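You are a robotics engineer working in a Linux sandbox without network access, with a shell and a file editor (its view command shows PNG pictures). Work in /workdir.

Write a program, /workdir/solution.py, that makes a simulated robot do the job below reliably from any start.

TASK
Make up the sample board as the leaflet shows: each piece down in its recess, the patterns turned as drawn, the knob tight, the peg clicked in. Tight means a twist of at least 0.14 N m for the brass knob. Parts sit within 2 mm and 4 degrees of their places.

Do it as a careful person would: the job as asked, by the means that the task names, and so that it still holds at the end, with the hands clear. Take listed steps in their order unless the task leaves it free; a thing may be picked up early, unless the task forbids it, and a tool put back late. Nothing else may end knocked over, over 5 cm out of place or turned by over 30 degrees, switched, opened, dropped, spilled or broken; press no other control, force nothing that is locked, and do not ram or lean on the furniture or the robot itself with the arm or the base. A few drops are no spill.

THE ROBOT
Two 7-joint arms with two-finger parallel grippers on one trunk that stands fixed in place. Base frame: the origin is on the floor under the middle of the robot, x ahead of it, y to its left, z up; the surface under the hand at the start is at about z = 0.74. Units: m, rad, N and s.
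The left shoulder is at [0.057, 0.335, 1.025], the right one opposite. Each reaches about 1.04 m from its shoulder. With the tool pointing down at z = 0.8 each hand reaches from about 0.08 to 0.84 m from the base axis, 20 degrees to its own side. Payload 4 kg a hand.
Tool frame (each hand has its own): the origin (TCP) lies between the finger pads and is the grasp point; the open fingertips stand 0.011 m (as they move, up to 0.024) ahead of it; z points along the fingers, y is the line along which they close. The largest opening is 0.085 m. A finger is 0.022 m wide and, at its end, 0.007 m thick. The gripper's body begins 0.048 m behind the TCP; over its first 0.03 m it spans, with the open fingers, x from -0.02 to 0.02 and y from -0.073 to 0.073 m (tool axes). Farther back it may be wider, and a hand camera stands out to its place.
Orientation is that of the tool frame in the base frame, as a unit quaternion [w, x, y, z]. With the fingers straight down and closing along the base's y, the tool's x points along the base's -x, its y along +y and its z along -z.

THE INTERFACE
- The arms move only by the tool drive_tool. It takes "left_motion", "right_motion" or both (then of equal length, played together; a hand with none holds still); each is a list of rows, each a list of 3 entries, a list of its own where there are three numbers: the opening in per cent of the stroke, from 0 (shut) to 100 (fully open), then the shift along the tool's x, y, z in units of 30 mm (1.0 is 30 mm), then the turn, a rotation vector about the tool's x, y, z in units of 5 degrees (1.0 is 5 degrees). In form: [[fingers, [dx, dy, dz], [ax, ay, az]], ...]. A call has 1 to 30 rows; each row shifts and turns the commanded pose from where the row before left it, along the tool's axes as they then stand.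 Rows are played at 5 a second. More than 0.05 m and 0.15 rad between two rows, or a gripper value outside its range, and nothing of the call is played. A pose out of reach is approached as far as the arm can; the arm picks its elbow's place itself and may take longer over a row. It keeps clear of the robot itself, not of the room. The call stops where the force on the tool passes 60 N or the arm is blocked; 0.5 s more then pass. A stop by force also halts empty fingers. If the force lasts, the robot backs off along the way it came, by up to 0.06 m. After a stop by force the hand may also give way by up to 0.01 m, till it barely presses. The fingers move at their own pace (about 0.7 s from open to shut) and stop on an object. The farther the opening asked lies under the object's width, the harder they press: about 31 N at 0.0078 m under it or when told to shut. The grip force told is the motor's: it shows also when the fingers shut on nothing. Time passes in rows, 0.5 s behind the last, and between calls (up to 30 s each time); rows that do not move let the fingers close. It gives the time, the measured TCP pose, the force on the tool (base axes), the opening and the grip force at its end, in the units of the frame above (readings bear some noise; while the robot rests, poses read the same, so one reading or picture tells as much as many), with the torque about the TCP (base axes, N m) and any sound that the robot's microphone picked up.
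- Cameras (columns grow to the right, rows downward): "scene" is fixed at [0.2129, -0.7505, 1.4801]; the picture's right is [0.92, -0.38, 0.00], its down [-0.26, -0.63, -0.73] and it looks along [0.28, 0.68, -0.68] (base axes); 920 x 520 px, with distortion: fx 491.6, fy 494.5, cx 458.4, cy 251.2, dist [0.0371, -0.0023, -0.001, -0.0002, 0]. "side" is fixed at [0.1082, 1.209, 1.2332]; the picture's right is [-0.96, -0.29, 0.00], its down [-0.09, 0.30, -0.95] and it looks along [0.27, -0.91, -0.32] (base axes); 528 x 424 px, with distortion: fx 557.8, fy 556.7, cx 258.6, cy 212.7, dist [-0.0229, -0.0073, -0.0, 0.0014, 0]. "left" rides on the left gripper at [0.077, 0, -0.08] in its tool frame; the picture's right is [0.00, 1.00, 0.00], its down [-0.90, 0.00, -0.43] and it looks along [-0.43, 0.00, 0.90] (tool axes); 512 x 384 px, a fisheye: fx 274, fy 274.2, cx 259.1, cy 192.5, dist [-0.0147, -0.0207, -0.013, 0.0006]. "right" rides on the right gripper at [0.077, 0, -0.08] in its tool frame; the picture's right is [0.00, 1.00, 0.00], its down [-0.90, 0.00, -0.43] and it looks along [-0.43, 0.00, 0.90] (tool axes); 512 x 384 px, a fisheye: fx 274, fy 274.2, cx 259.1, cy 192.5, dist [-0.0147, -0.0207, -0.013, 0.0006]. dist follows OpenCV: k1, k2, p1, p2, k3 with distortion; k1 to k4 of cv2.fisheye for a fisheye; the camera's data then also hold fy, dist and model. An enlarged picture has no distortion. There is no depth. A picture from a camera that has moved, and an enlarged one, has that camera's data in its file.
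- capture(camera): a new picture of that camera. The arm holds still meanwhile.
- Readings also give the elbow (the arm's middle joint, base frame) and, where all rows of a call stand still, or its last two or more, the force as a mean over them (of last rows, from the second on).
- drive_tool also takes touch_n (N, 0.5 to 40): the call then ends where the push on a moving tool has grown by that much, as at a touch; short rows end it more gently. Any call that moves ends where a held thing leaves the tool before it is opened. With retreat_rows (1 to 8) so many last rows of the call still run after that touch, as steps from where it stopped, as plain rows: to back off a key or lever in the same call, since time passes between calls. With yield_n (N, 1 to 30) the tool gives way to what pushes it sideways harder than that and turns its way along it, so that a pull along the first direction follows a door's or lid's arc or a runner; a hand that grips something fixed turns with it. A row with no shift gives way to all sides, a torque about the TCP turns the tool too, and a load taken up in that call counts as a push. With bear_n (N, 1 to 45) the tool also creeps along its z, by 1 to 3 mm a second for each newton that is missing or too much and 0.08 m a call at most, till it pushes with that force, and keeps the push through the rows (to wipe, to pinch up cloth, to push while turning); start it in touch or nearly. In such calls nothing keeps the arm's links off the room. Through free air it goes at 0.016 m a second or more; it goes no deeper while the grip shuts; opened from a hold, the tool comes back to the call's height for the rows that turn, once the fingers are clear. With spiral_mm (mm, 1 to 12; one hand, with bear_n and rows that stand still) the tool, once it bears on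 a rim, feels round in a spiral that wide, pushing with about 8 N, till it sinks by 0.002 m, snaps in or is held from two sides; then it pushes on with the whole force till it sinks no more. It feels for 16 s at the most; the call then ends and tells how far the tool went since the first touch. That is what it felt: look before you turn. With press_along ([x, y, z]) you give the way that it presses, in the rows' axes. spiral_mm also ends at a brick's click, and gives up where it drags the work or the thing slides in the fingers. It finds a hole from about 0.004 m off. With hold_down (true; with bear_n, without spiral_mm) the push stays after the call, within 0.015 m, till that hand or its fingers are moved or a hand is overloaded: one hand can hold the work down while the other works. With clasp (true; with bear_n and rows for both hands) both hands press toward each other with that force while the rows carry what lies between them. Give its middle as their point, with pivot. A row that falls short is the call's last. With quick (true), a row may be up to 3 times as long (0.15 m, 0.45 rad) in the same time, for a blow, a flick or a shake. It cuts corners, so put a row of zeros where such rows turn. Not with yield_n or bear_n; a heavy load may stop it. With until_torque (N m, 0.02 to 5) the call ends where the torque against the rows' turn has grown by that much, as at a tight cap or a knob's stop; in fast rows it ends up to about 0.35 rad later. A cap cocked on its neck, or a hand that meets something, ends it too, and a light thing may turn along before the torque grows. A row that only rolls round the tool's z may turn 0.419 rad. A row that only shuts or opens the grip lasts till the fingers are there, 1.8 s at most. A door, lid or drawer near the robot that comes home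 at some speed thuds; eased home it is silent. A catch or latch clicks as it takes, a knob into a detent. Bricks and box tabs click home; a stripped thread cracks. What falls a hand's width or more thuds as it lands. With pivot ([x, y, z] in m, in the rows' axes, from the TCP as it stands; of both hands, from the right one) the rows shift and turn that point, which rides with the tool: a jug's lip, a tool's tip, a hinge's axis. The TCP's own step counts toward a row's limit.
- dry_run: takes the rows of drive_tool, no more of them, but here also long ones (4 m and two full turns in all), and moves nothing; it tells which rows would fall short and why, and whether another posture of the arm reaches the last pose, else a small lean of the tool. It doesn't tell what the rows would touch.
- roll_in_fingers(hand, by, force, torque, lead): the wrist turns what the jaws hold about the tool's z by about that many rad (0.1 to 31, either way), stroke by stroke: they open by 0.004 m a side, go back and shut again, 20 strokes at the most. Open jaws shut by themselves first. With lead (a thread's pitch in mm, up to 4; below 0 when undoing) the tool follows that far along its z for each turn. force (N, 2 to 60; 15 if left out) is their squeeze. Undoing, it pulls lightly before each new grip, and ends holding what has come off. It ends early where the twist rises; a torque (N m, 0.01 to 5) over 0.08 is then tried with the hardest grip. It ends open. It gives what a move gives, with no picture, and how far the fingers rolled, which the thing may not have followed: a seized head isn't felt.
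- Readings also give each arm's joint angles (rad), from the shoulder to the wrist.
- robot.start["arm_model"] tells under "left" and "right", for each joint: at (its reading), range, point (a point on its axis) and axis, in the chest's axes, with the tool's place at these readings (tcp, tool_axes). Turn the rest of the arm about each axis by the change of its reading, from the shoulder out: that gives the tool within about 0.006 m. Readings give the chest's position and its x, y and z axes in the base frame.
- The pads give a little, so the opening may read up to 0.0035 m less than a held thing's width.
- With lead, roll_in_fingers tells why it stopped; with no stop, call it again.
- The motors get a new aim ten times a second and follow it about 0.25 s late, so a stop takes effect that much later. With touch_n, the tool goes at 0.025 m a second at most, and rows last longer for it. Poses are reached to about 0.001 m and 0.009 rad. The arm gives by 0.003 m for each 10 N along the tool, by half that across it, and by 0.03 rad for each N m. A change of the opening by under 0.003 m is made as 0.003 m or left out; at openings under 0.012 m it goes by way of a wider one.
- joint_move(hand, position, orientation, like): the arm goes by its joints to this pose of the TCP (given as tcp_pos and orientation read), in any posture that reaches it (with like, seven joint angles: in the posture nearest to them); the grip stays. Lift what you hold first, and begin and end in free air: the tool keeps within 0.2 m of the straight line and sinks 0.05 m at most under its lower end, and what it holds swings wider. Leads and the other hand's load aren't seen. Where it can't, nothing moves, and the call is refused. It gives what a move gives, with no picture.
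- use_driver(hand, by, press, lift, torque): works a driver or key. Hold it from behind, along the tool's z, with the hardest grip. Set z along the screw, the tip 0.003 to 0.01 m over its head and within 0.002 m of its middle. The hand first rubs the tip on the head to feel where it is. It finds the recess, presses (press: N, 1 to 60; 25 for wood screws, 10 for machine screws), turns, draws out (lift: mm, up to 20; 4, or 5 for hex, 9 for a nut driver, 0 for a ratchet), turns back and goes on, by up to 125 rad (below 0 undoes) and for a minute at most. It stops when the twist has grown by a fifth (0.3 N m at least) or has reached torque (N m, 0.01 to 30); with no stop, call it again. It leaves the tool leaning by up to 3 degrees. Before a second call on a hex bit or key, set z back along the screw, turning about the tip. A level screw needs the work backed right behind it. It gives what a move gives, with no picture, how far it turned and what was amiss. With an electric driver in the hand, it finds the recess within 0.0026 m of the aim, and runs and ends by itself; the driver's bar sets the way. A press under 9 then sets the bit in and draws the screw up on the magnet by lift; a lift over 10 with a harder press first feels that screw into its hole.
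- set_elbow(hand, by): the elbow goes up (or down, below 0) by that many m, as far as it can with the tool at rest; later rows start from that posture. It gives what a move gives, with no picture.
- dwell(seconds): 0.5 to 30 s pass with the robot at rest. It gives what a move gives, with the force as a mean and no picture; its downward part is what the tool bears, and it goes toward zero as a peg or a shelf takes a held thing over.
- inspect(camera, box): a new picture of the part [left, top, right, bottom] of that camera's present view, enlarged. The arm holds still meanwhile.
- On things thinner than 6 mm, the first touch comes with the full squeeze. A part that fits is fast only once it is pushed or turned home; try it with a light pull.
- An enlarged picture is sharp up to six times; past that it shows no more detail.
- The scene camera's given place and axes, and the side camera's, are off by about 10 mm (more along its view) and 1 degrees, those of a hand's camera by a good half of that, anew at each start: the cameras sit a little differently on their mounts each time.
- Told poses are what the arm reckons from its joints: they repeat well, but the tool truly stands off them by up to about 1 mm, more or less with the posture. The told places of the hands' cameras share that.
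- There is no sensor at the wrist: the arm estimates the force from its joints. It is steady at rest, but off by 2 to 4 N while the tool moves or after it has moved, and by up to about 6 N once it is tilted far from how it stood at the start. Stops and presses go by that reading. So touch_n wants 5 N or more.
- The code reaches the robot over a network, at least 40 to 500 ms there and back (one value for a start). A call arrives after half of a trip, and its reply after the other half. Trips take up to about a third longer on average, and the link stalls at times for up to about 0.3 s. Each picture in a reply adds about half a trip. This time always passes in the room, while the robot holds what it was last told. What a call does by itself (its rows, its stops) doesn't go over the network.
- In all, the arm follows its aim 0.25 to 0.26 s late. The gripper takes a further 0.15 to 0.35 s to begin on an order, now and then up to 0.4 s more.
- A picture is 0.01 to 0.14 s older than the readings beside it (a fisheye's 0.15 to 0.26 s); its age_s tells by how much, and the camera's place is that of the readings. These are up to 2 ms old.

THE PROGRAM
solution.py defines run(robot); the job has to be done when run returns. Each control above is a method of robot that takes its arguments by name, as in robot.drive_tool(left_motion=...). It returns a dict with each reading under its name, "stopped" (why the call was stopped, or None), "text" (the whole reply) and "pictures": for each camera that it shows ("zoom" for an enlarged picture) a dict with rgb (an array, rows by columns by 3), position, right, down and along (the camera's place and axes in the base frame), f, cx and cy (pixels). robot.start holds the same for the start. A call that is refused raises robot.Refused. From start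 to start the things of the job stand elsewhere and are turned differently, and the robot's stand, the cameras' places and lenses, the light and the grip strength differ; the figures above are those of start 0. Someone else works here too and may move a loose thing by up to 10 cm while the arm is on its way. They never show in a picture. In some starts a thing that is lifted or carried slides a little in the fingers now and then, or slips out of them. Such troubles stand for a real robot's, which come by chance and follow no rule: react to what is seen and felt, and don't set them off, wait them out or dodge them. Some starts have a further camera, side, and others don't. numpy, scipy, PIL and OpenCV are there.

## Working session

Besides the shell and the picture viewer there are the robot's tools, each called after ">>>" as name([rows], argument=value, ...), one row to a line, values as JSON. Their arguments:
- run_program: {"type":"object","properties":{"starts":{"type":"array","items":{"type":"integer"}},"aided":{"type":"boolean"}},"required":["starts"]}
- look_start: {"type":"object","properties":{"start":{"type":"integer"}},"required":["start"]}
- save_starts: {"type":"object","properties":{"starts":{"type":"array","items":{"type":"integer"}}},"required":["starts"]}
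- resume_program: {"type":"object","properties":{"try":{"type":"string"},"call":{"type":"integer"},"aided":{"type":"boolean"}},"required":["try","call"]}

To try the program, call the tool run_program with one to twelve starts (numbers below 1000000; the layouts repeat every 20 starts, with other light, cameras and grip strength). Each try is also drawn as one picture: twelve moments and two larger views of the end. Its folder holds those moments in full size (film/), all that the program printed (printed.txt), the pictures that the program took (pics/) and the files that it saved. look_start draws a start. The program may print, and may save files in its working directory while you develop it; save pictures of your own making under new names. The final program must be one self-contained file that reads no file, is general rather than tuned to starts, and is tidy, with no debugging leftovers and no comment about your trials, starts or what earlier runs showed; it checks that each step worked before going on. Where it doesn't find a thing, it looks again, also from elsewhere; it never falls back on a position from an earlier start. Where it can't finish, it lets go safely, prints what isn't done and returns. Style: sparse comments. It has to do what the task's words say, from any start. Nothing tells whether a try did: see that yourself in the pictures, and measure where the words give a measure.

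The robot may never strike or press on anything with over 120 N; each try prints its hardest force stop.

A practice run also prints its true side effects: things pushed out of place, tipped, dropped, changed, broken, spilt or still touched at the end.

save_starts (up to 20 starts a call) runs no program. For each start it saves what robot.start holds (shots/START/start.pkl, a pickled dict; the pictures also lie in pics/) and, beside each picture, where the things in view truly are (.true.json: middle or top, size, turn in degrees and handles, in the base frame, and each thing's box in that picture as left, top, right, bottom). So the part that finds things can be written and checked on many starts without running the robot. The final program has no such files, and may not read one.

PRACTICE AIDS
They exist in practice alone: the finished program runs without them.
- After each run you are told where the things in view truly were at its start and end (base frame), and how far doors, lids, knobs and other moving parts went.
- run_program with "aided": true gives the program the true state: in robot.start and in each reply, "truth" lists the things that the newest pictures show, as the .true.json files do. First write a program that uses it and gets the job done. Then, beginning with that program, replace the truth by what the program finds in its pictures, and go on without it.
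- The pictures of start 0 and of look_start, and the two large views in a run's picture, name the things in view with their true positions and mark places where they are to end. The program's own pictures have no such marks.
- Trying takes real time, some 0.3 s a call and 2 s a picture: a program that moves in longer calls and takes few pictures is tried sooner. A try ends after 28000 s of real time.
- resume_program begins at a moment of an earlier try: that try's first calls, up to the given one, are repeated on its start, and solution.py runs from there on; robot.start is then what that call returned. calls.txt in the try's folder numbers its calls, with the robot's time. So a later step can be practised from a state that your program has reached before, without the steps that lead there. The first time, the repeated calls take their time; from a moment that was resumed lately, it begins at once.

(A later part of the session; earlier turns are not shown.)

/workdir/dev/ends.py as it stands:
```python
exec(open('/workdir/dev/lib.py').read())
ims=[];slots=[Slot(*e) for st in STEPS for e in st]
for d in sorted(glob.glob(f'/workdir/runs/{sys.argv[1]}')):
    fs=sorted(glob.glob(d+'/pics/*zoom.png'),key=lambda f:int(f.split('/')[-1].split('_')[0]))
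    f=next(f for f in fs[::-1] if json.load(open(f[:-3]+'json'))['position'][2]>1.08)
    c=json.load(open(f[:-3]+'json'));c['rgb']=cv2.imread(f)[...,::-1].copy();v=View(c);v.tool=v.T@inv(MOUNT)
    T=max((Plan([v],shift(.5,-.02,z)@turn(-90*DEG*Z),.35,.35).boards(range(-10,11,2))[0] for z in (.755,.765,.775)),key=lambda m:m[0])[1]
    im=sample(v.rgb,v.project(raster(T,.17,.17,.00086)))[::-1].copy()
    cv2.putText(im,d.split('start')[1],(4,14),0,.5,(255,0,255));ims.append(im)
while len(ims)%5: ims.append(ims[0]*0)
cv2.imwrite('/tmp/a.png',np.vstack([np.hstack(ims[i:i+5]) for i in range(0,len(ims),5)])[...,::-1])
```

View /tmp/a.png

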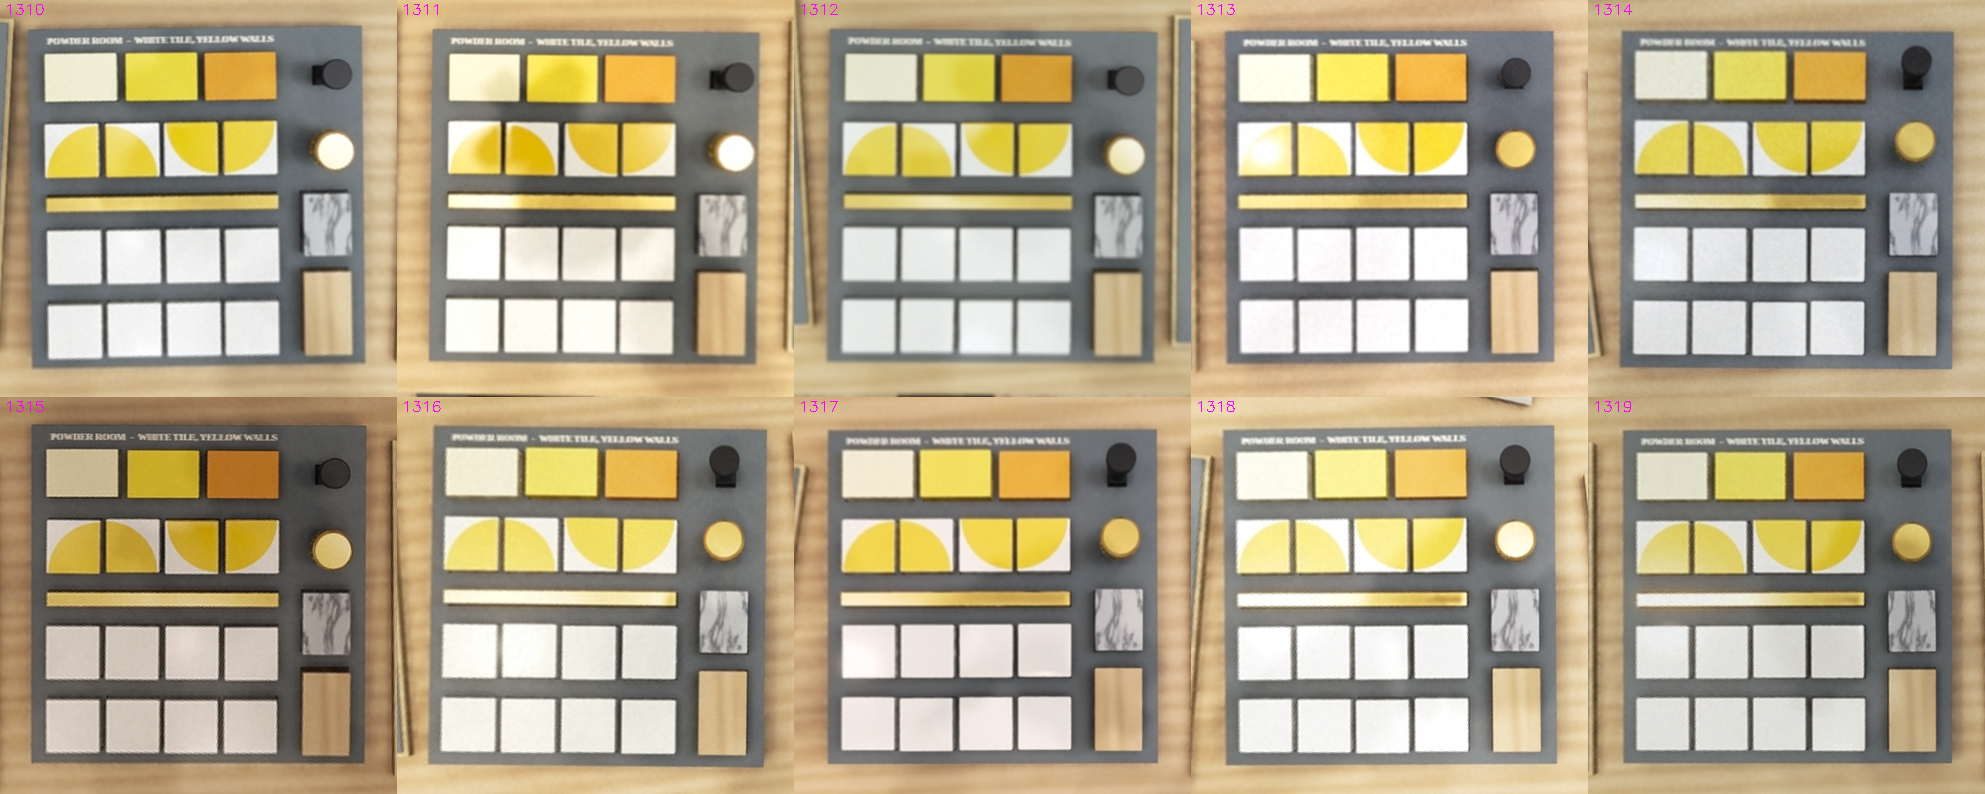

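View /tmp/b.png

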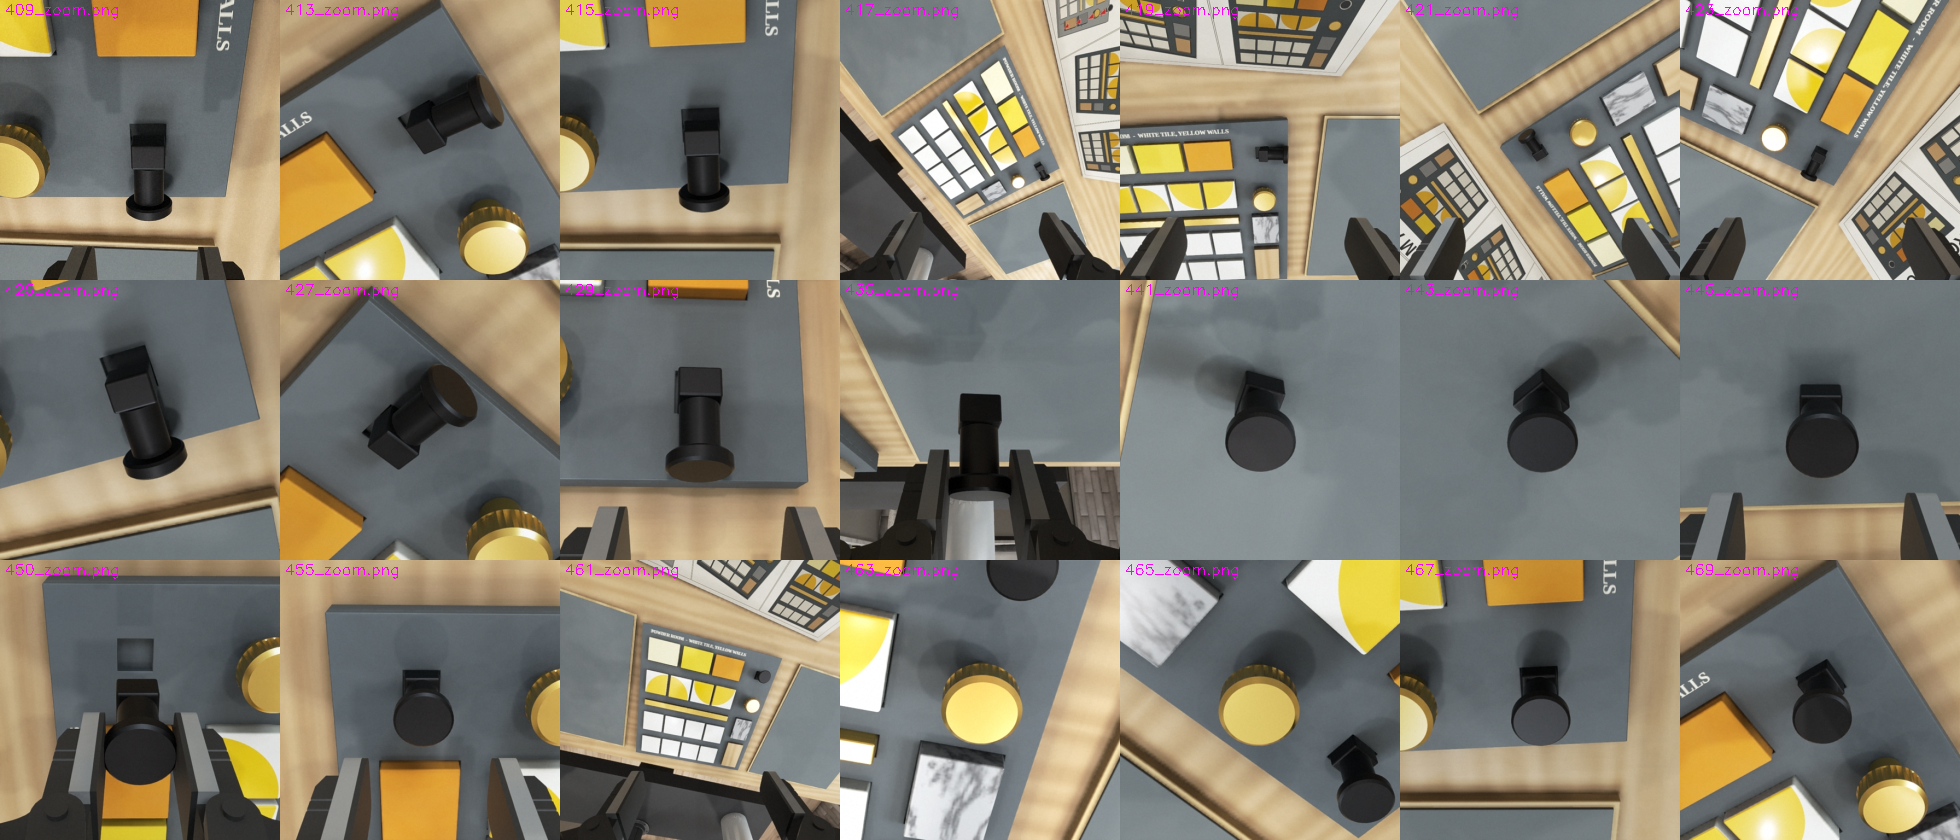

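>>> run_program(starts=[2400,2401,2402,2403,2404,2405,2406,2407,2408,2409])

```text
start 2400: the program ran to its end; ended at 906 s after 411 calls; force stops 0; side effects: none; picture: runs/033_start2400/film.png
truly, at the start (base frame, m): sample board middle [0.488, -0.01, 0.755], turned -90.0 degrees; white tile middle [0.327, 0.384, 0.753], turned -4.0 degrees; white tile middle [0.368, -0.323, 0.755], turned -90.0 degrees; white tile middle [0.534, 0.296, 0.755], turned 166.0 degrees; white tile middle [0.435, -0.34, 0.755], turned -65.0 degrees; white tile middle [0.451, 0.305, 0.755], turned -169.0 degrees; white tile middle [0.429, -0.453, 0.755], turned 21.0 degrees; white tile middle [0.393, 0.426, 0.755], turned 10.0 degrees; white tile middle [0.502, -0.327, 0.755], turned 85.0 degrees; brass trim middle [0.6, 0.271, 0.755], turned 102.0 degrees; patterned tile middle [0.341, 0.252, 0.755], turned 128.0 degrees; patterned tile middle [0.339, -0.403, 0.755], turned -105.0 degrees; patterned tile middle [0.424, 0.213, 0.755], turned 11.0 degrees; patterned tile middle [0.584, -0.201, 0.755], turned -90.0 degrees; cream paint sample middle [0.498, -0.213, 0.755], turned 125.0 degrees; yellow paint sample middle [0.529, 0.206, 0.755], turned -179.0 degrees
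truly, at the end (base frame, m): sample board middle [0.488, -0.01, 0.755], turned -90.0 degrees; white tile middle [0.44, -0.005, 0.76], turned -90.0 degrees; white tile middle [0.44, -0.056, 0.76], turned -90.0 degrees; white tile middle [0.378, 0.095, 0.76], turned 90.0 degrees; white tile middle [0.378, 0.045, 0.76], turned 0.0 degrees; white tile middle [0.441, 0.095, 0.76], turned -180.0 degrees; white tile middle [0.378, -0.005, 0.76], turned 90.0 degrees; white tile middle [0.44, 0.045, 0.76], turned 0.0 degrees; white tile middle [0.379, -0.055, 0.76], turned 90.0 degrees; brass trim middle [0.485, 0.02, 0.76], turned 90.0 degrees; patterned tile middle [0.53, -0.005, 0.76], turned 90.0 degrees; patterned tile middle [0.531, -0.056, 0.76], turned 180.0 degrees; patterned tile middle [0.53, 0.095, 0.76], turned 0.0 degrees; patterned tile middle [0.53, 0.044, 0.76], turned -90.0 degrees; cream paint sample middle [0.591, 0.086, 0.76], turned 90.0 degrees; yellow paint sample middle [0.591, 0.02, 0.76], turned 90.0 degrees
The sample board is made up.

start 2401: the program ran to its end; ended at 850 s after 379 calls; force stops 0; side effects: none; picture: runs/033_start2401/film.png
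truly, at the start (base frame, m): sample board middle [0.452, 0.033, 0.755], turned -88.0 degrees; white tile middle [0.335, 0.482, 0.755], turned -28.0 degrees; white tile middle [0.398, -0.214, 0.755], turned -88.0 degrees; white tile middle [0.359, 0.283, 0.755], turned 115.0 degrees; white tile middle [0.535, -0.397, 0.755], turned 92.0 degrees; white tile middle [0.443, 0.353, 0.755], turned -90.0 degrees; white tile middle [0.46, -0.194, 0.755], turned -92.0 degrees; white tile middle [0.559, 0.239, 0.755], turned 144.0 degrees; white tile middle [0.454, -0.364, 0.755], turned -92.0 degrees; brass trim middle [0.604, 0.44, 0.755], turned -66.0 degrees; patterned tile middle [0.414, 0.535, 0.746], turned -179.0 degrees; patterned tile middle [0.38, -0.377, 0.755], turned 97.0 degrees; patterned tile middle [0.443, 0.268, 0.755], turned -90.0 degrees; patterned tile middle [0.457, -0.279, 0.755], turned -92.0 degrees; cream paint sample middle [0.631, -0.398, 0.755], turned 2.0 degrees; yellow paint sample middle [0.334, 0.362, 0.755], turned -41.0 degrees
truly, at the end (base frame, m): sample board middle [0.452, 0.033, 0.755], turned -88.0 degrees; white tile middle [0.403, 0.087, 0.76], turned -88.0 degrees; white tile middle [0.341, 0.085, 0.76], turned -89.0 degrees; white tile middle [0.34, 0.135, 0.76], turned 2.0 degrees; white tile middle [0.344, -0.015, 0.76], turned -178.0 degrees; white tile middle [0.402, 0.136, 0.76], turned -88.0 degrees; white tile middle [0.406, -0.013, 0.76], turned -88.0 degrees; white tile middle [0.343, 0.035, 0.76], turned 92.0 degrees; white tile middle [0.404, 0.037, 0.76], turned -89.0 degrees; brass trim middle [0.449, 0.062, 0.76], turned -88.0 degrees; patterned tile middle [0.494, 0.04, 0.76], turned 91.0 degrees;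 patterned tile middle [0.496, -0.011, 0.76], turned -178.0 degrees; patterned tile middle [0.493, 0.089, 0.76], turned -88.0 degrees; patterned tile middle [0.491, 0.139, 0.76], turned 1.0 degrees; cream paint sample middle [0.552, 0.133, 0.76], turned 92.0 degrees; yellow paint sample middle [0.555, 0.066, 0.76], turned -88.0 degrees
Setback: the fingers did not get hold of the white tile
The sample board is made up.

start 2402: the program ran to its end; ended at 919 s after 405 calls; force stops 0; side effects: none; picture: runs/033_start2402/film.png
truly, at the start (base frame, m): sample board middle [0.467, 0.036, 0.755], turned -92.0 degrees; white tile middle [0.353, 0.451, 0.755], turned 104.0 degrees; white tile middle [0.419, -0.221, 0.755], turned -24.0 degrees; white tile middle [0.33, 0.283, 0.754], turned 125.0 degrees; white tile middle [0.339, -0.383, 0.755], turned 77.0 degrees; white tile middle [0.448, 0.393, 0.755], turned -99.0 degrees; white tile middle [0.501, -0.272, 0.755], turned -119.0 degrees; white tile middle [0.466, 0.48, 0.755], turned -178.0 degrees; white tile middle [0.449, -0.402, 0.755], turned 78.0 degrees; brass trim middle [0.628, 0.424, 0.755], turned -14.0 degrees; patterned tile middle [0.328, 0.375, 0.753], turned -154.0 degrees; patterned tile middle [0.336, -0.253, 0.755], turned 17.0 degrees; patterned tile middle [0.455, 0.262, 0.755], turned 83.0 degrees; patterned tile middle [0.433, -0.29, 0.755], turned -84.0 degrees; cream paint sample middle [0.488, -0.165, 0.755], turned -169.0 degrees; yellow paint sample middle [0.529, 0.278, 0.755], turned -91.0 degrees
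truly, at the end (base frame, m): sample board middle [0.467, 0.036, 0.755], turned -92.0 degrees; white tile middle [0.421, 0.093, 0.76], turned 88.0 degrees; white tile middle [0.42, 0.043, 0.76], turned -2.0 degrees; white tile middle [0.361, 0.145, 0.76], turned 88.0 degrees; white tile middle [0.359, 0.095, 0.76], turned 178.0 degrees; white tile middle [0.424, 0.143, 0.76], turned -92.0 degrees; white tile middle [0.356, -0.005, 0.76], turned -92.0 degrees; white tile middle [0.358, 0.045, 0.76], turned 88.0 degrees; white tile middle [0.418, -0.007, 0.76], turned 88.0 degrees; brass trim middle [0.465, 0.067, 0.76], turned -92.0 degrees; patterned tile middle [0.507, -0.011, 0.76], turned 178.0 degrees; patterned tile middle [0.513, 0.14, 0.76], turned -2.0 degrees; patterned tile middle [0.509, 0.039, 0.76], turned 88.0 degrees; patterned tile middle [0.511, 0.089, 0.76], turned -92.0 degrees; cream paint sample middle [0.574, 0.129, 0.76], turned -92.0 degrees; yellow paint sample middle [0.571, 0.062, 0.76], turned -92.0 degrees
Setback: the cream sample slipped out of the fingers
Setback: the wood sample slipped out of the fingers
The sample board is made up.

start 2403: the program ran to its end; ended at 909 s after 425 calls; force stops 0; side effects: none; picture: runs/033_start2403/film.png
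truly, at the start (base frame, m): sample board middle [0.58, -0.06, 0.755], turned -83.0 degrees; white tile middle [0.44, 0.359, 0.755], turned -37.0 degrees; white tile middle [0.485, -0.523, 0.752], turned 107.0 degrees; white tile middle [0.419, 0.198, 0.753], turned 99.0 degrees; white tile middle [0.42, -0.425, 0.753], turned -134.0 degrees; white tile middle [0.607, 0.234, 0.755], turned 73.0 degrees; white tile middle [0.609, -0.392, 0.755], turned 14.0 degrees; white tile middle [0.552, 0.372, 0.755], turned -38.0 degrees; white tile middle [0.568, -0.511, 0.754], turned -161.0 degrees; brass trim middle [0.693, 0.253, 0.755], turned -90.0 degrees; patterned tile middle [0.701, 0.398, 0.753], turned -64.0 degrees; patterned tile middle [0.515, -0.309, 0.755], turned 79.0 degrees; patterned tile middle [0.543, 0.168, 0.755], turned -90.0 degrees; patterned tile middle [0.543, -0.373, 0.755], turned -90.0 degrees; cream paint sample middle [0.616, -0.317, 0.755], turned -172.0 degrees; yellow paint sample middle [0.648, 0.147, 0.755], turned -90.0 degrees
truly, at the end (base frame, m): sample board middle [0.58, -0.06, 0.755], turned -83.0 degrees; white tile middle [0.519, 0.038, 0.76], turned -83.0 degrees; white tile middle [0.47, -0.069, 0.76], turned -173.0 degrees; white tile middle [0.532, -0.061, 0.76], turned 97.0 degrees; white tile middle [0.525, -0.012, 0.76], turned 7.0 degrees; white tile middle [0.464, -0.02, 0.76], turned 7.0 degrees; white tile middle [0.476, -0.118, 0.76], turned 7.0 degrees; white tile middle [0.457, 0.031, 0.76], turned -83.0 degrees; white tile middle [0.538, -0.111, 0.76], turned -83.0 degrees; brass trim middle [0.573, -0.031, 0.76], turned -83.0 degrees; patterned tile middle [0.608, 0.05, 0.76], turned 7.0 degrees;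 patterned tile middle [0.621, -0.05, 0.76], turned 97.0 degrees; patterned tile middle [0.614, 0.0, 0.76], turned -83.0 degrees; patterned tile middle [0.627, -0.099, 0.76], turned -173.0 degrees; cream paint sample middle [0.669, 0.048, 0.76], turned -83.0 degrees; yellow paint sample middle [0.678, -0.017, 0.76], turned -83.0 degrees
The sample board is made up.

start 2404: the program ran to its end; ended at 979 s after 419 calls; force stops 0; side effects: none; picture: runs/033_start2404/film.png
truly, at the start (base frame, m): sample board middle [0.538, 0.04, 0.755], turned -90.0 degrees; white tile middle [0.418, 0.438, 0.755], turned -90.0 degrees; white tile middle [0.395, -0.281, 0.755], turned -5.0 degrees; white tile middle [0.573, 0.338, 0.755], turned -165.0 degrees; white tile middle [0.599, -0.385, 0.755], turned 15.0 degrees; white tile middle [0.504, 0.393, 0.755], turned -162.0 degrees; white tile middle [0.505, -0.152, 0.755], turned -22.0 degrees; white tile middle [0.396, 0.503, 0.752], turned -169.0 degrees; white tile middle [0.471, -0.358, 0.755], turned -77.0 degrees; brass trim middle [0.643, 0.353, 0.755], turned -90.0 degrees; patterned tile middle [0.382, 0.324, 0.755], turned -18.0 degrees; patterned tile middle [0.384, -0.2, 0.753], turned 154.0 degrees; patterned tile middle [0.587, 0.255, 0.755], turned 123.0 degrees; patterned tile middle [0.518, -0.277, 0.755], turned 20.0 degrees; cream paint sample middle [0.693, -0.378, 0.754], turned 36.0 degrees; yellow paint sample middle [0.65, 0.5, 0.752], turned -11.0 degrees
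truly, at the end (base frame, m): sample board middle [0.538, 0.04, 0.755], turned -90.0 degrees; white tile middle [0.428, -0.005, 0.76], turned 180.0 degrees; white tile middle [0.49, 0.045, 0.76], turned 0.0 degrees; white tile middle [0.429, 0.145, 0.76], turned 180.0 degrees; white tile middle [0.49, 0.094, 0.76], turned 90.0 degrees; white tile middle [0.428, 0.095, 0.76], turned 180.0 degrees; white tile middle [0.49, 0.145, 0.76], turned 0.0 degrees; white tile middle [0.428, 0.044, 0.76], turned 90.0 degrees; white tile middle [0.489, -0.006, 0.76], turned 0.0 degrees; brass trim middle [0.535, 0.069, 0.76], turned -90.0 degrees; patterned tile middle [0.58, 0.145, 0.76], turned 0.0 degrees; patterned tile middle [0.58, 0.095, 0.76], turned -90.0 degrees; patterned tile middle [0.58, 0.045, 0.76], turned 90.0 degrees; patterned tile middle [0.58, -0.005, 0.76], turned 180.0 degrees; cream paint sample middle [0.641, 0.137, 0.76], turned 90.0 degrees; yellow paint sample middle [0.641, 0.07, 0.76], turned -90.0 degrees
Setback: the white tile slipped out of the fingers
Setback: the white tile slipped out of the fingers
Setback: the peg slipped out of the fingers
The sample board is made up.

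start 2405: the program ran to its end; ended at 852 s after 378 calls; force stops 0; side effects: none; picture: runs/033_start2405/film.png
truly, at the start (base frame, m): sample board middle [0.488, -0.06, 0.755], turned -90.0 degrees; white tile middle [0.331, 0.37, 0.752], turned 175.0 degrees; white tile middle [0.369, -0.385, 0.755], turned -89.0 degrees; white tile middle [0.384, 0.129, 0.755], turned 89.0 degrees; white tile middle [0.507, -0.513, 0.755], turned -6.0 degrees; white tile middle [0.527, 0.193, 0.755], turned 30.0 degrees; white tile middle [0.402, -0.281, 0.755], turned 40.0 degrees; white tile middle [0.466, 0.382, 0.755], turned -22.0 degrees; white tile middle [0.382, -0.519, 0.755], turned 55.0 degrees; brass trim middle [0.59, 0.301, 0.755], turned 98.0 degrees; patterned tile middle [0.352, 0.26, 0.755], turned 91.0 degrees; patterned tile middle [0.321, -0.26, 0.754], turned 20.0 degrees; patterned tile middle [0.457, 0.178, 0.755], turned -90.0 degrees; patterned tile middle [0.444, -0.383, 0.755], turned -89.0 degrees; cream paint sample middle [0.517, -0.296, 0.755], turned -89.0 degrees; yellow paint sample middle [0.614, 0.153, 0.755], turned -51.0 degrees
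truly, at the end (base frame, m): sample board middle [0.488, -0.06, 0.755], turned -90.0 degrees; white tile middle [0.44, -0.005, 0.76], turned 90.0 degrees; white tile middle [0.44, -0.055, 0.76], turned 0.0 degrees; white tile middle [0.44, 0.045, 0.76], turned 90.0 degrees; white tile middle [0.378, -0.105, 0.76], turned 90.0 degrees; white tile middle [0.378, 0.045, 0.76], turned 0.0 degrees; white tile middle [0.44, -0.104, 0.76], turned 90.0 degrees; white tile middle [0.379, -0.005, 0.76], turned -90.0 degrees; white tile middle [0.378, -0.056, 0.76], turned 90.0 degrees; brass trim middle [0.486, -0.03, 0.76], turned 90.0 degrees; patterned tile middle [0.531, -0.055, 0.76], turned 90.0 degrees; patterned tile middle [0.531, -0.105, 0.76], turned 180.0 degrees; patterned tile middle [0.531, -0.005, 0.76], turned -90.0 degrees; patterned tile middle [0.53, 0.046, 0.76], turned 0.0 degrees; cream paint sample middle [0.591, 0.038, 0.76], turned -90.0 degrees; yellow paint sample middle [0.592, -0.03, 0.76], turned -90.0 degrees
The sample board is made up.

start 2406: the program ran to its end; ended at 969 s after 388 calls; force stops 0; side effects: none; picture: runs/033_start2406/film.png
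truly, at the start (base frame, m): sample board middle [0.488, 0.023, 0.755], turned -90.0 degrees; white tile middle [0.312, 0.42, 0.752], turned -59.0 degrees; white tile middle [0.347, -0.303, 0.755], turned -88.0 degrees; white tile middle [0.329, 0.228, 0.755], turned -172.0 degrees; white tile middle [0.316, -0.418, 0.755], turned -131.0 degrees; white tile middle [0.443, 0.353, 0.755], turned -90.0 degrees; white tile middle [0.419, -0.216, 0.755], turned -88.0 degrees; white tile middle [0.443, 0.438, 0.755], turned -90.0 degrees; white tile middle [0.491, -0.398, 0.755], turned -36.0 degrees; brass trim middle [0.639, 0.384, 0.753], turned -110.0 degrees; patterned tile middle [0.368, 0.353, 0.755], turned -90.0 degrees; patterned tile middle [0.35, -0.234, 0.755], turned -121.0 degrees; patterned tile middle [0.443, 0.268, 0.755], turned -90.0 degrees; patterned tile middle [0.422, -0.301, 0.755], turned -88.0 degrees; cream paint sample middle [0.494, -0.214, 0.755], turned -88.0 degrees; yellow paint sample middle [0.515, 0.304, 0.755], turned -153.0 degrees
truly, at the end (base frame, m): sample board middle [0.488, 0.023, 0.755], turned -90.0 degrees; white tile middle [0.379, 0.128, 0.76], turned 180.0 degrees; white tile middle [0.378, 0.028, 0.76], turned -90.0 degrees; white tile middle [0.44, 0.078, 0.76], turned 180.0 degrees; white tile middle [0.44, 0.028, 0.76], turned 0.0 degrees; white tile middle [0.441, 0.128, 0.76], turned -90.0 degrees; white tile middle [0.44, -0.021, 0.76], turned -90.0 degrees; white tile middle [0.379, 0.078, 0.76], turned 180.0 degrees; white tile middle [0.378, -0.021, 0.76], turned -1.0 degrees; brass trim middle [0.485, 0.053, 0.76], turned -90.0 degrees; patterned tile middle [0.529, -0.023, 0.76], turned -180.0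 degrees; patterned tile middle [0.531, 0.128, 0.76], turned -1.0 degrees; patterned tile middle [0.53, 0.077, 0.76], turned -90.0 degrees; patterned tile middle [0.53, 0.028, 0.76], turned 90.0 degrees; cream paint sample middle [0.591, 0.12, 0.76], turned -90.0 degrees; yellow paint sample middle [0.59, 0.052, 0.76], turned -90.0 degrees
Setback: the patterned tile slipped out of the fingers
Setback: the patterned tile slipped out of the fingers
The sample board is made up.

start 2407: the program ran to its end; ended at 905 s after 393 calls; force stops 0; side effects: none; picture: runs/033_start2407/film.png
truly, at the start (base frame, m): sample board middle [0.538, -0.06, 0.755], turned -90.0 degrees; white tile middle [0.406, 0.344, 0.755], turned 99.0 degrees; white tile middle [0.384, -0.39, 0.755], turned -5.0 degrees; white tile middle [0.413, 0.126, 0.755], turned -78.0 degrees; white tile middle [0.429, -0.481, 0.755], turned -66.0 degrees; white tile middle [0.493, 0.253, 0.755], turned -90.0 degrees; white tile middle [0.51, -0.303, 0.755], turned 1.0 degrees; white tile middle [0.491, 0.364, 0.755], turned 73.0 degrees; white tile middle [0.55, -0.523, 0.751], turned 85.0 degrees; brass trim middle [0.643, 0.253, 0.755], turned -90.0 degrees; patterned tile middle [0.392, 0.231, 0.755], turned -107.0 degrees; patterned tile middle [0.418, -0.32, 0.755], turned -14.0 degrees; patterned tile middle [0.511, 0.123, 0.755], turned -83.0 degrees; patterned tile middle [0.521, -0.394, 0.755], turned -109.0 degrees; cream paint sample middle [0.68, -0.403, 0.754], turned -99.0 degrees; yellow paint sample middle [0.576, 0.199, 0.755], turned 0.0 degrees
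truly, at the end (base frame, m): sample board middle [0.538, -0.06, 0.755], turned -90.0 degrees; white tile middle [0.49, -0.005, 0.76], turned 90.0 degrees; white tile middle [0.49, -0.056, 0.76], turned 0.0 degrees; white tile middle [0.428, 0.045, 0.76], turned -90.0 degrees; white tile middle [0.429, -0.055, 0.76], turned 0.0 degrees; white tile middle [0.491, 0.045, 0.76], turned -90.0 degrees; white tile middle [0.429, -0.105, 0.76], turned 0.0 degrees; white tile middle [0.428, -0.006, 0.76], turned 0.0 degrees; white tile middle [0.49, -0.105, 0.76], turned 180.0 degrees; brass trim middle [0.535, -0.03, 0.76], turned -90.0 degrees; patterned tile middle [0.58, -0.055, 0.76], turned 90.0 degrees; patterned tile middle [0.579, 0.044, 0.76], turned 0.0 degrees; patterned tile middle [0.58, -0.005, 0.76], turned -90.0 degrees; patterned tile middle [0.581, -0.106, 0.76], turned -180.0 degrees; cream paint sample middle [0.641, 0.038, 0.76], turned -90.0 degrees; yellow paint sample middle [0.641, -0.03, 0.76], turned -90.0 degrees
The sample board is made up.

start 2408: the program ran to its end; ended at 845 s after 381 calls; force stops 0; side effects: none; picture: runs/033_start2408/film.png
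truly, at the start (base frame, m): sample board middle [0.435, -0.015, 0.755], turned -88.0 degrees; white tile middle [0.318, 0.388, 0.755], turned -90.0 degrees; white tile middle [0.271, -0.359, 0.755], turned -77.0 degrees; white tile middle [0.291, 0.453, 0.752], turned -21.0 degrees; white tile middle [0.289, -0.457, 0.755], turned -114.0 degrees; white tile middle [0.393, 0.303, 0.755], turned -90.0 degrees; white tile middle [0.364, -0.262, 0.755], turned 3.0 degrees; white tile middle [0.292, 0.182, 0.755], turned 50.0 degrees; white tile middle [0.387, -0.431, 0.755], turned -87.0 degrees; brass trim middle [0.543, 0.303, 0.755], turned -90.0 degrees; patterned tile middle [0.318, 0.303, 0.755], turned -90.0 degrees; patterned tile middle [0.298, -0.28, 0.755], turned -13.0 degrees; patterned tile middle [0.393, 0.218, 0.755], turned -90.0 degrees; patterned tile middle [0.383, -0.346, 0.755], turned -87.0 degrees; cream paint sample middle [0.546, -0.231, 0.755], turned 37.0 degrees; yellow paint sample middle [0.458, 0.184, 0.755], turned 94.0 degrees
truly, at the end (base frame, m): sample board middle [0.435, -0.015, 0.755], turned -88.0 degrees; white tile middle [0.386, 0.038, 0.76], turned -177.0 degrees; white tile middle [0.388, -0.013, 0.76], turned 2.0 degrees; white tile middle [0.324, 0.035, 0.76], turned -87.0 degrees; white tile middle [0.328, -0.065, 0.76], turned 2.0 degrees; white tile middle [0.383, 0.088, 0.76], turned -88.0 degrees; white tile middle [0.389, -0.063, 0.76], turned 2.0 degrees; white tile middle [0.321, 0.085, 0.76], turned 3.0 degrees; white tile middle [0.326, -0.015, 0.76], turned 2.0 degrees; brass trim middle [0.431, 0.015, 0.76], turned -87.0 degrees; patterned tile middle [0.479, -0.058, 0.76], turned -178.0 degrees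; patterned tile middle [0.477, -0.009, 0.76], turned 92.0 degrees; patterned tile middle [0.473, 0.092, 0.76], turned 3.0 degrees; patterned tile middle [0.475, 0.041, 0.76], turned -88.0 degrees; cream paint sample middle [0.535, 0.086, 0.76], turned 92.0 degrees; yellow paint sample middle [0.537, 0.019, 0.76], turned 93.0 degrees
Setback: the orange sample slipped out of the fingers
The sample board is made up.

start 2409: the program ran to its end; ended at 902 s after 373 calls; force stops 0; side effects: none; picture: runs/033_start2409/film.png
truly, at the start (base frame, m): sample board middle [0.538, -0.06, 0.755], turned -90.0 degrees; white tile middle [0.412, 0.383, 0.755], turned -162.0 degrees; white tile middle [0.682, -0.39, 0.754], turned -24.0 degrees; white tile middle [0.385, 0.141, 0.755], turned 138.0 degrees; white tile middle [0.365, -0.471, 0.752], turned -124.0 degrees; white tile middle [0.504, 0.241, 0.755], turned 86.0 degrees; white tile middle [0.496, -0.311, 0.755], turned -14.0 degrees; white tile middle [0.502, 0.339, 0.755], turned -77.0 degrees; white tile middle [0.601, -0.472, 0.755], turned -36.0 degrees; brass trim middle [0.646, 0.389, 0.754], turned 78.0 degrees; patterned tile middle [0.603, 0.163, 0.755], turned 148.0 degrees; patterned tile middle [0.589, -0.241, 0.755], turned -92.0 degrees; patterned tile middle [0.476, 0.17, 0.755], turned -93.0 degrees; patterned tile middle [0.451, -0.474, 0.755], turned 180.0 degrees; cream paint sample middle [0.603, -0.329, 0.755], turned -57.0 degrees; yellow paint sample middle [0.67, 0.238, 0.754], turned 30.0 degrees
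truly, at the end (base frame, m): sample board middle [0.48, -0.059, 0.755], turned -91.0 degrees; white tile middle [0.433, -0.004, 0.76], turned 179.0 degrees; white tile middle [0.37, -0.102, 0.76], turned -91.0 degrees; white tile middle [0.371, -0.003, 0.76], turned 89.0 degrees; white tile middle [0.433, -0.053, 0.76], turned -1.0 degrees; white tile middle [0.434, 0.046, 0.76], turned 89.0 degrees; white tile middle [0.37, -0.052, 0.76], turned -1.0 degrees; white tile middle [0.372, 0.047, 0.76], turned -91.0 degrees; white tile middle [0.431, -0.103, 0.76], turned -1.0 degrees; brass trim middle [0.478, -0.029, 0.76], turned 89.0 degrees; patterned tile middle [0.522, -0.056, 0.76], turned 89.0 degrees; patterned tile middle [0.524, 0.045, 0.76], turned -1.0 degrees; patterned tile middle [0.524, -0.005, 0.76], turned -91.0 degrees; patterned tile middle [0.521, -0.105, 0.76], turned 179.0 degrees; cream paint sample middle [0.585, 0.036, 0.76], turned -91.0 degrees; yellow paint sample middle [0.584, -0.031, 0.76], turned 89.0 degrees
Setback: the board has been moved
Setback: the marble sample needs another hold
The sample board is made up.
```

```bash
cd /workdir/dev && export OMP_NUM_THREADS=1 OPENBLAS_NUM_THREADS=1 && python3 ends.py '033_*'; cd ..; md5sum solution.py runs/032_start1310/solution.py runs/033_start2409/solution.py; cat runs/03[23]_start*/printed.txt | sed -E 's/the (white tile|patterned tile|[a-z]+ sample|trim|knob|peg)/X/' | sort | uniq -c; grep -l slipped runs/03[23]_start*/printed.txt | wc -l; grep -n "#" solution.py | grep -v -- "-----" | cut -c1-150; ls
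```

```text
f2ffef174182721fba5be8d1ff35b0c0  solution.py
f2ffef174182721fba5be8d1ff35b0c0  runs/032_start1310/solution.py
f2ffef174182721fba5be8d1ff35b0c0  runs/033_start2409/solution.py
      1 Setback: X is no longer where it was
      3 Setback: X is not down in its place
      1 Setback: X needs another hold
     18 Setback: X slipped out of the fingers
      1 Setback: the board has been moved
      3 Setback: the fingers did not get hold of X
     20 The sample board is made up.
7
236:# About this far over the board lies the top of a part that has come down on it or on another part.
242:# The trim's short ends count as much in a fit as its sides: they alone fix its place lengthwise.
252:# Rounded edges make a flat part look this much smaller than it is.
255:# Lab colours, once the picture is balanced so that the board has this grey.
262:# The paints' green and blue, as shares of their red.
274:# Over its seat: the height at which a part meets the rim, that under which it has entered, and the push (N).
276:# The stud's pitch (mm) and the twist that the knob is given (N m).
279:# The leaflet's steps: kind, u, v and the allowed turns. A patterned tile's disc is centred on its corner (+x, +y).
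443:    # Each picture may be off by a little, the more so the farther the shape lies from the hand.
616:        # Brass mirrors the lamps and shows in any warm shade.
746:        # Until its mount is known, a camera may see the board well above or below where it is.
1001:            # Rows add to the commanded pose, about which the reached pose scatters and from which a load bends it.
1031:        # With the upper arm upright, the joints change over while the tool hardly moves.
1076:        # The camera's axes are told more finely than the tool's.
1127:        # A shallow hold, for a part that has sunk into a recess on one side.
1131:            # The trim is put in only with its far end in the camera's sight.
1142:            # The peg is put in only with its foot in the camera's sight.
1147:# Leans, width, height of the pinch, fingertips, cost.
1290:            # Turned about its own axis, a round part lies down with the fingers on either side.
1528:        # Against a fitted part, the held one's edges are lost.
1533:        # The pads keep a flat part lined up, but now and then it pivots between them.
1655:        # The trim is too narrow for a picture to tell its slope.
dev
pics
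runs
shots
solution.py
start0
```

View /tmp/a.png

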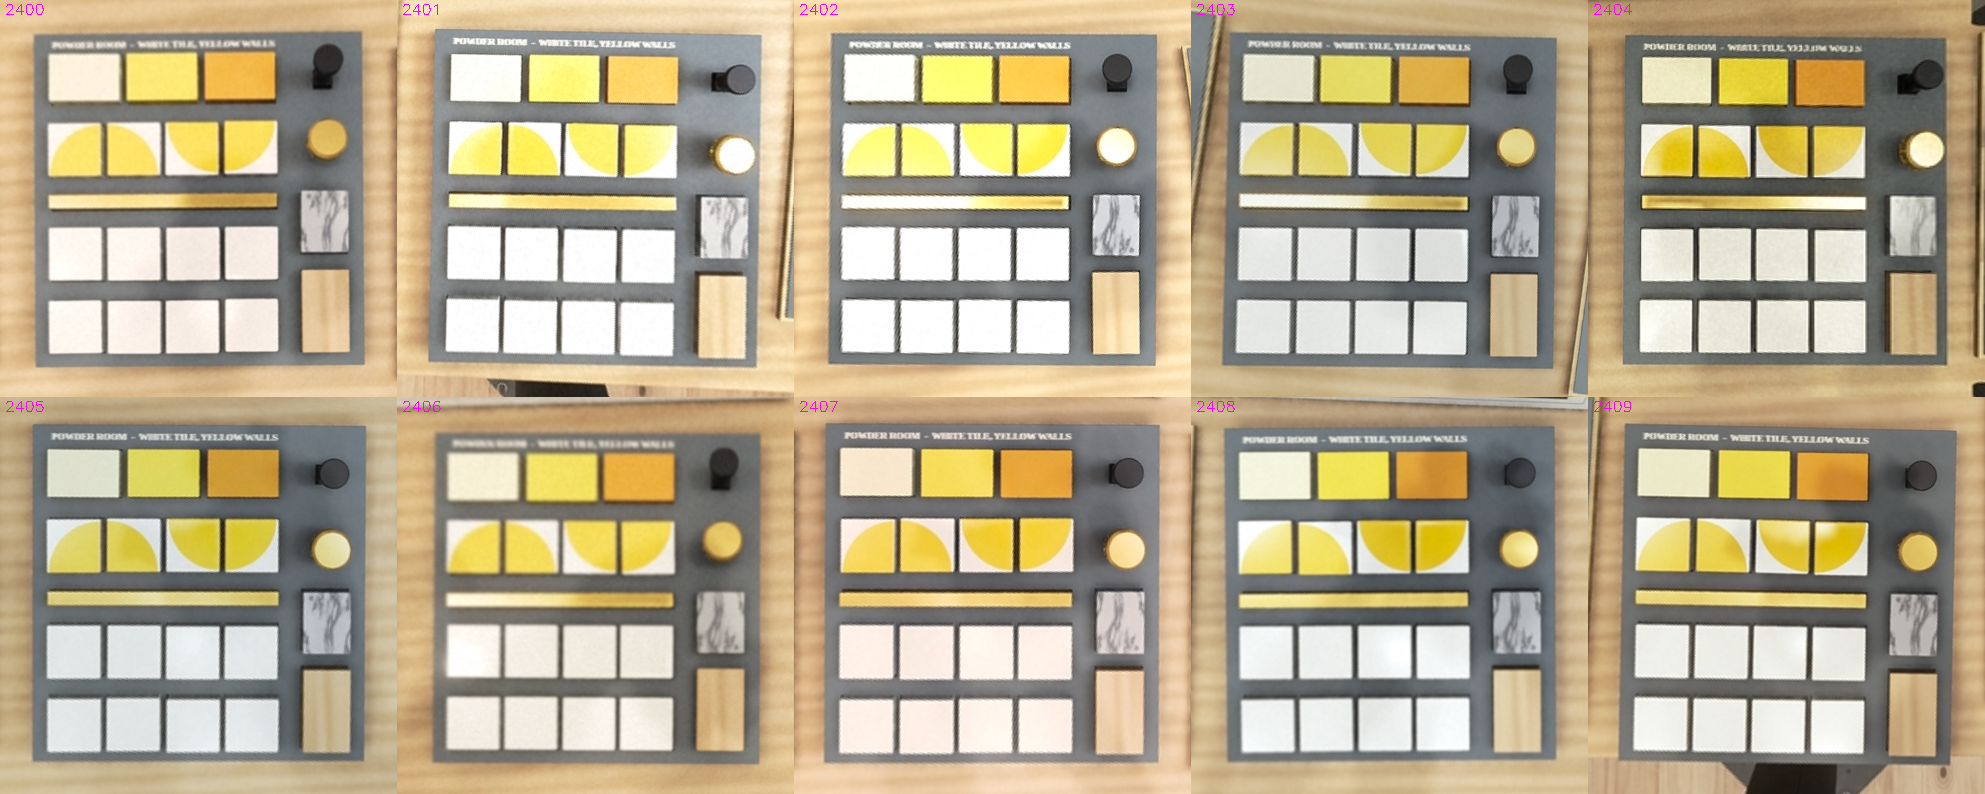

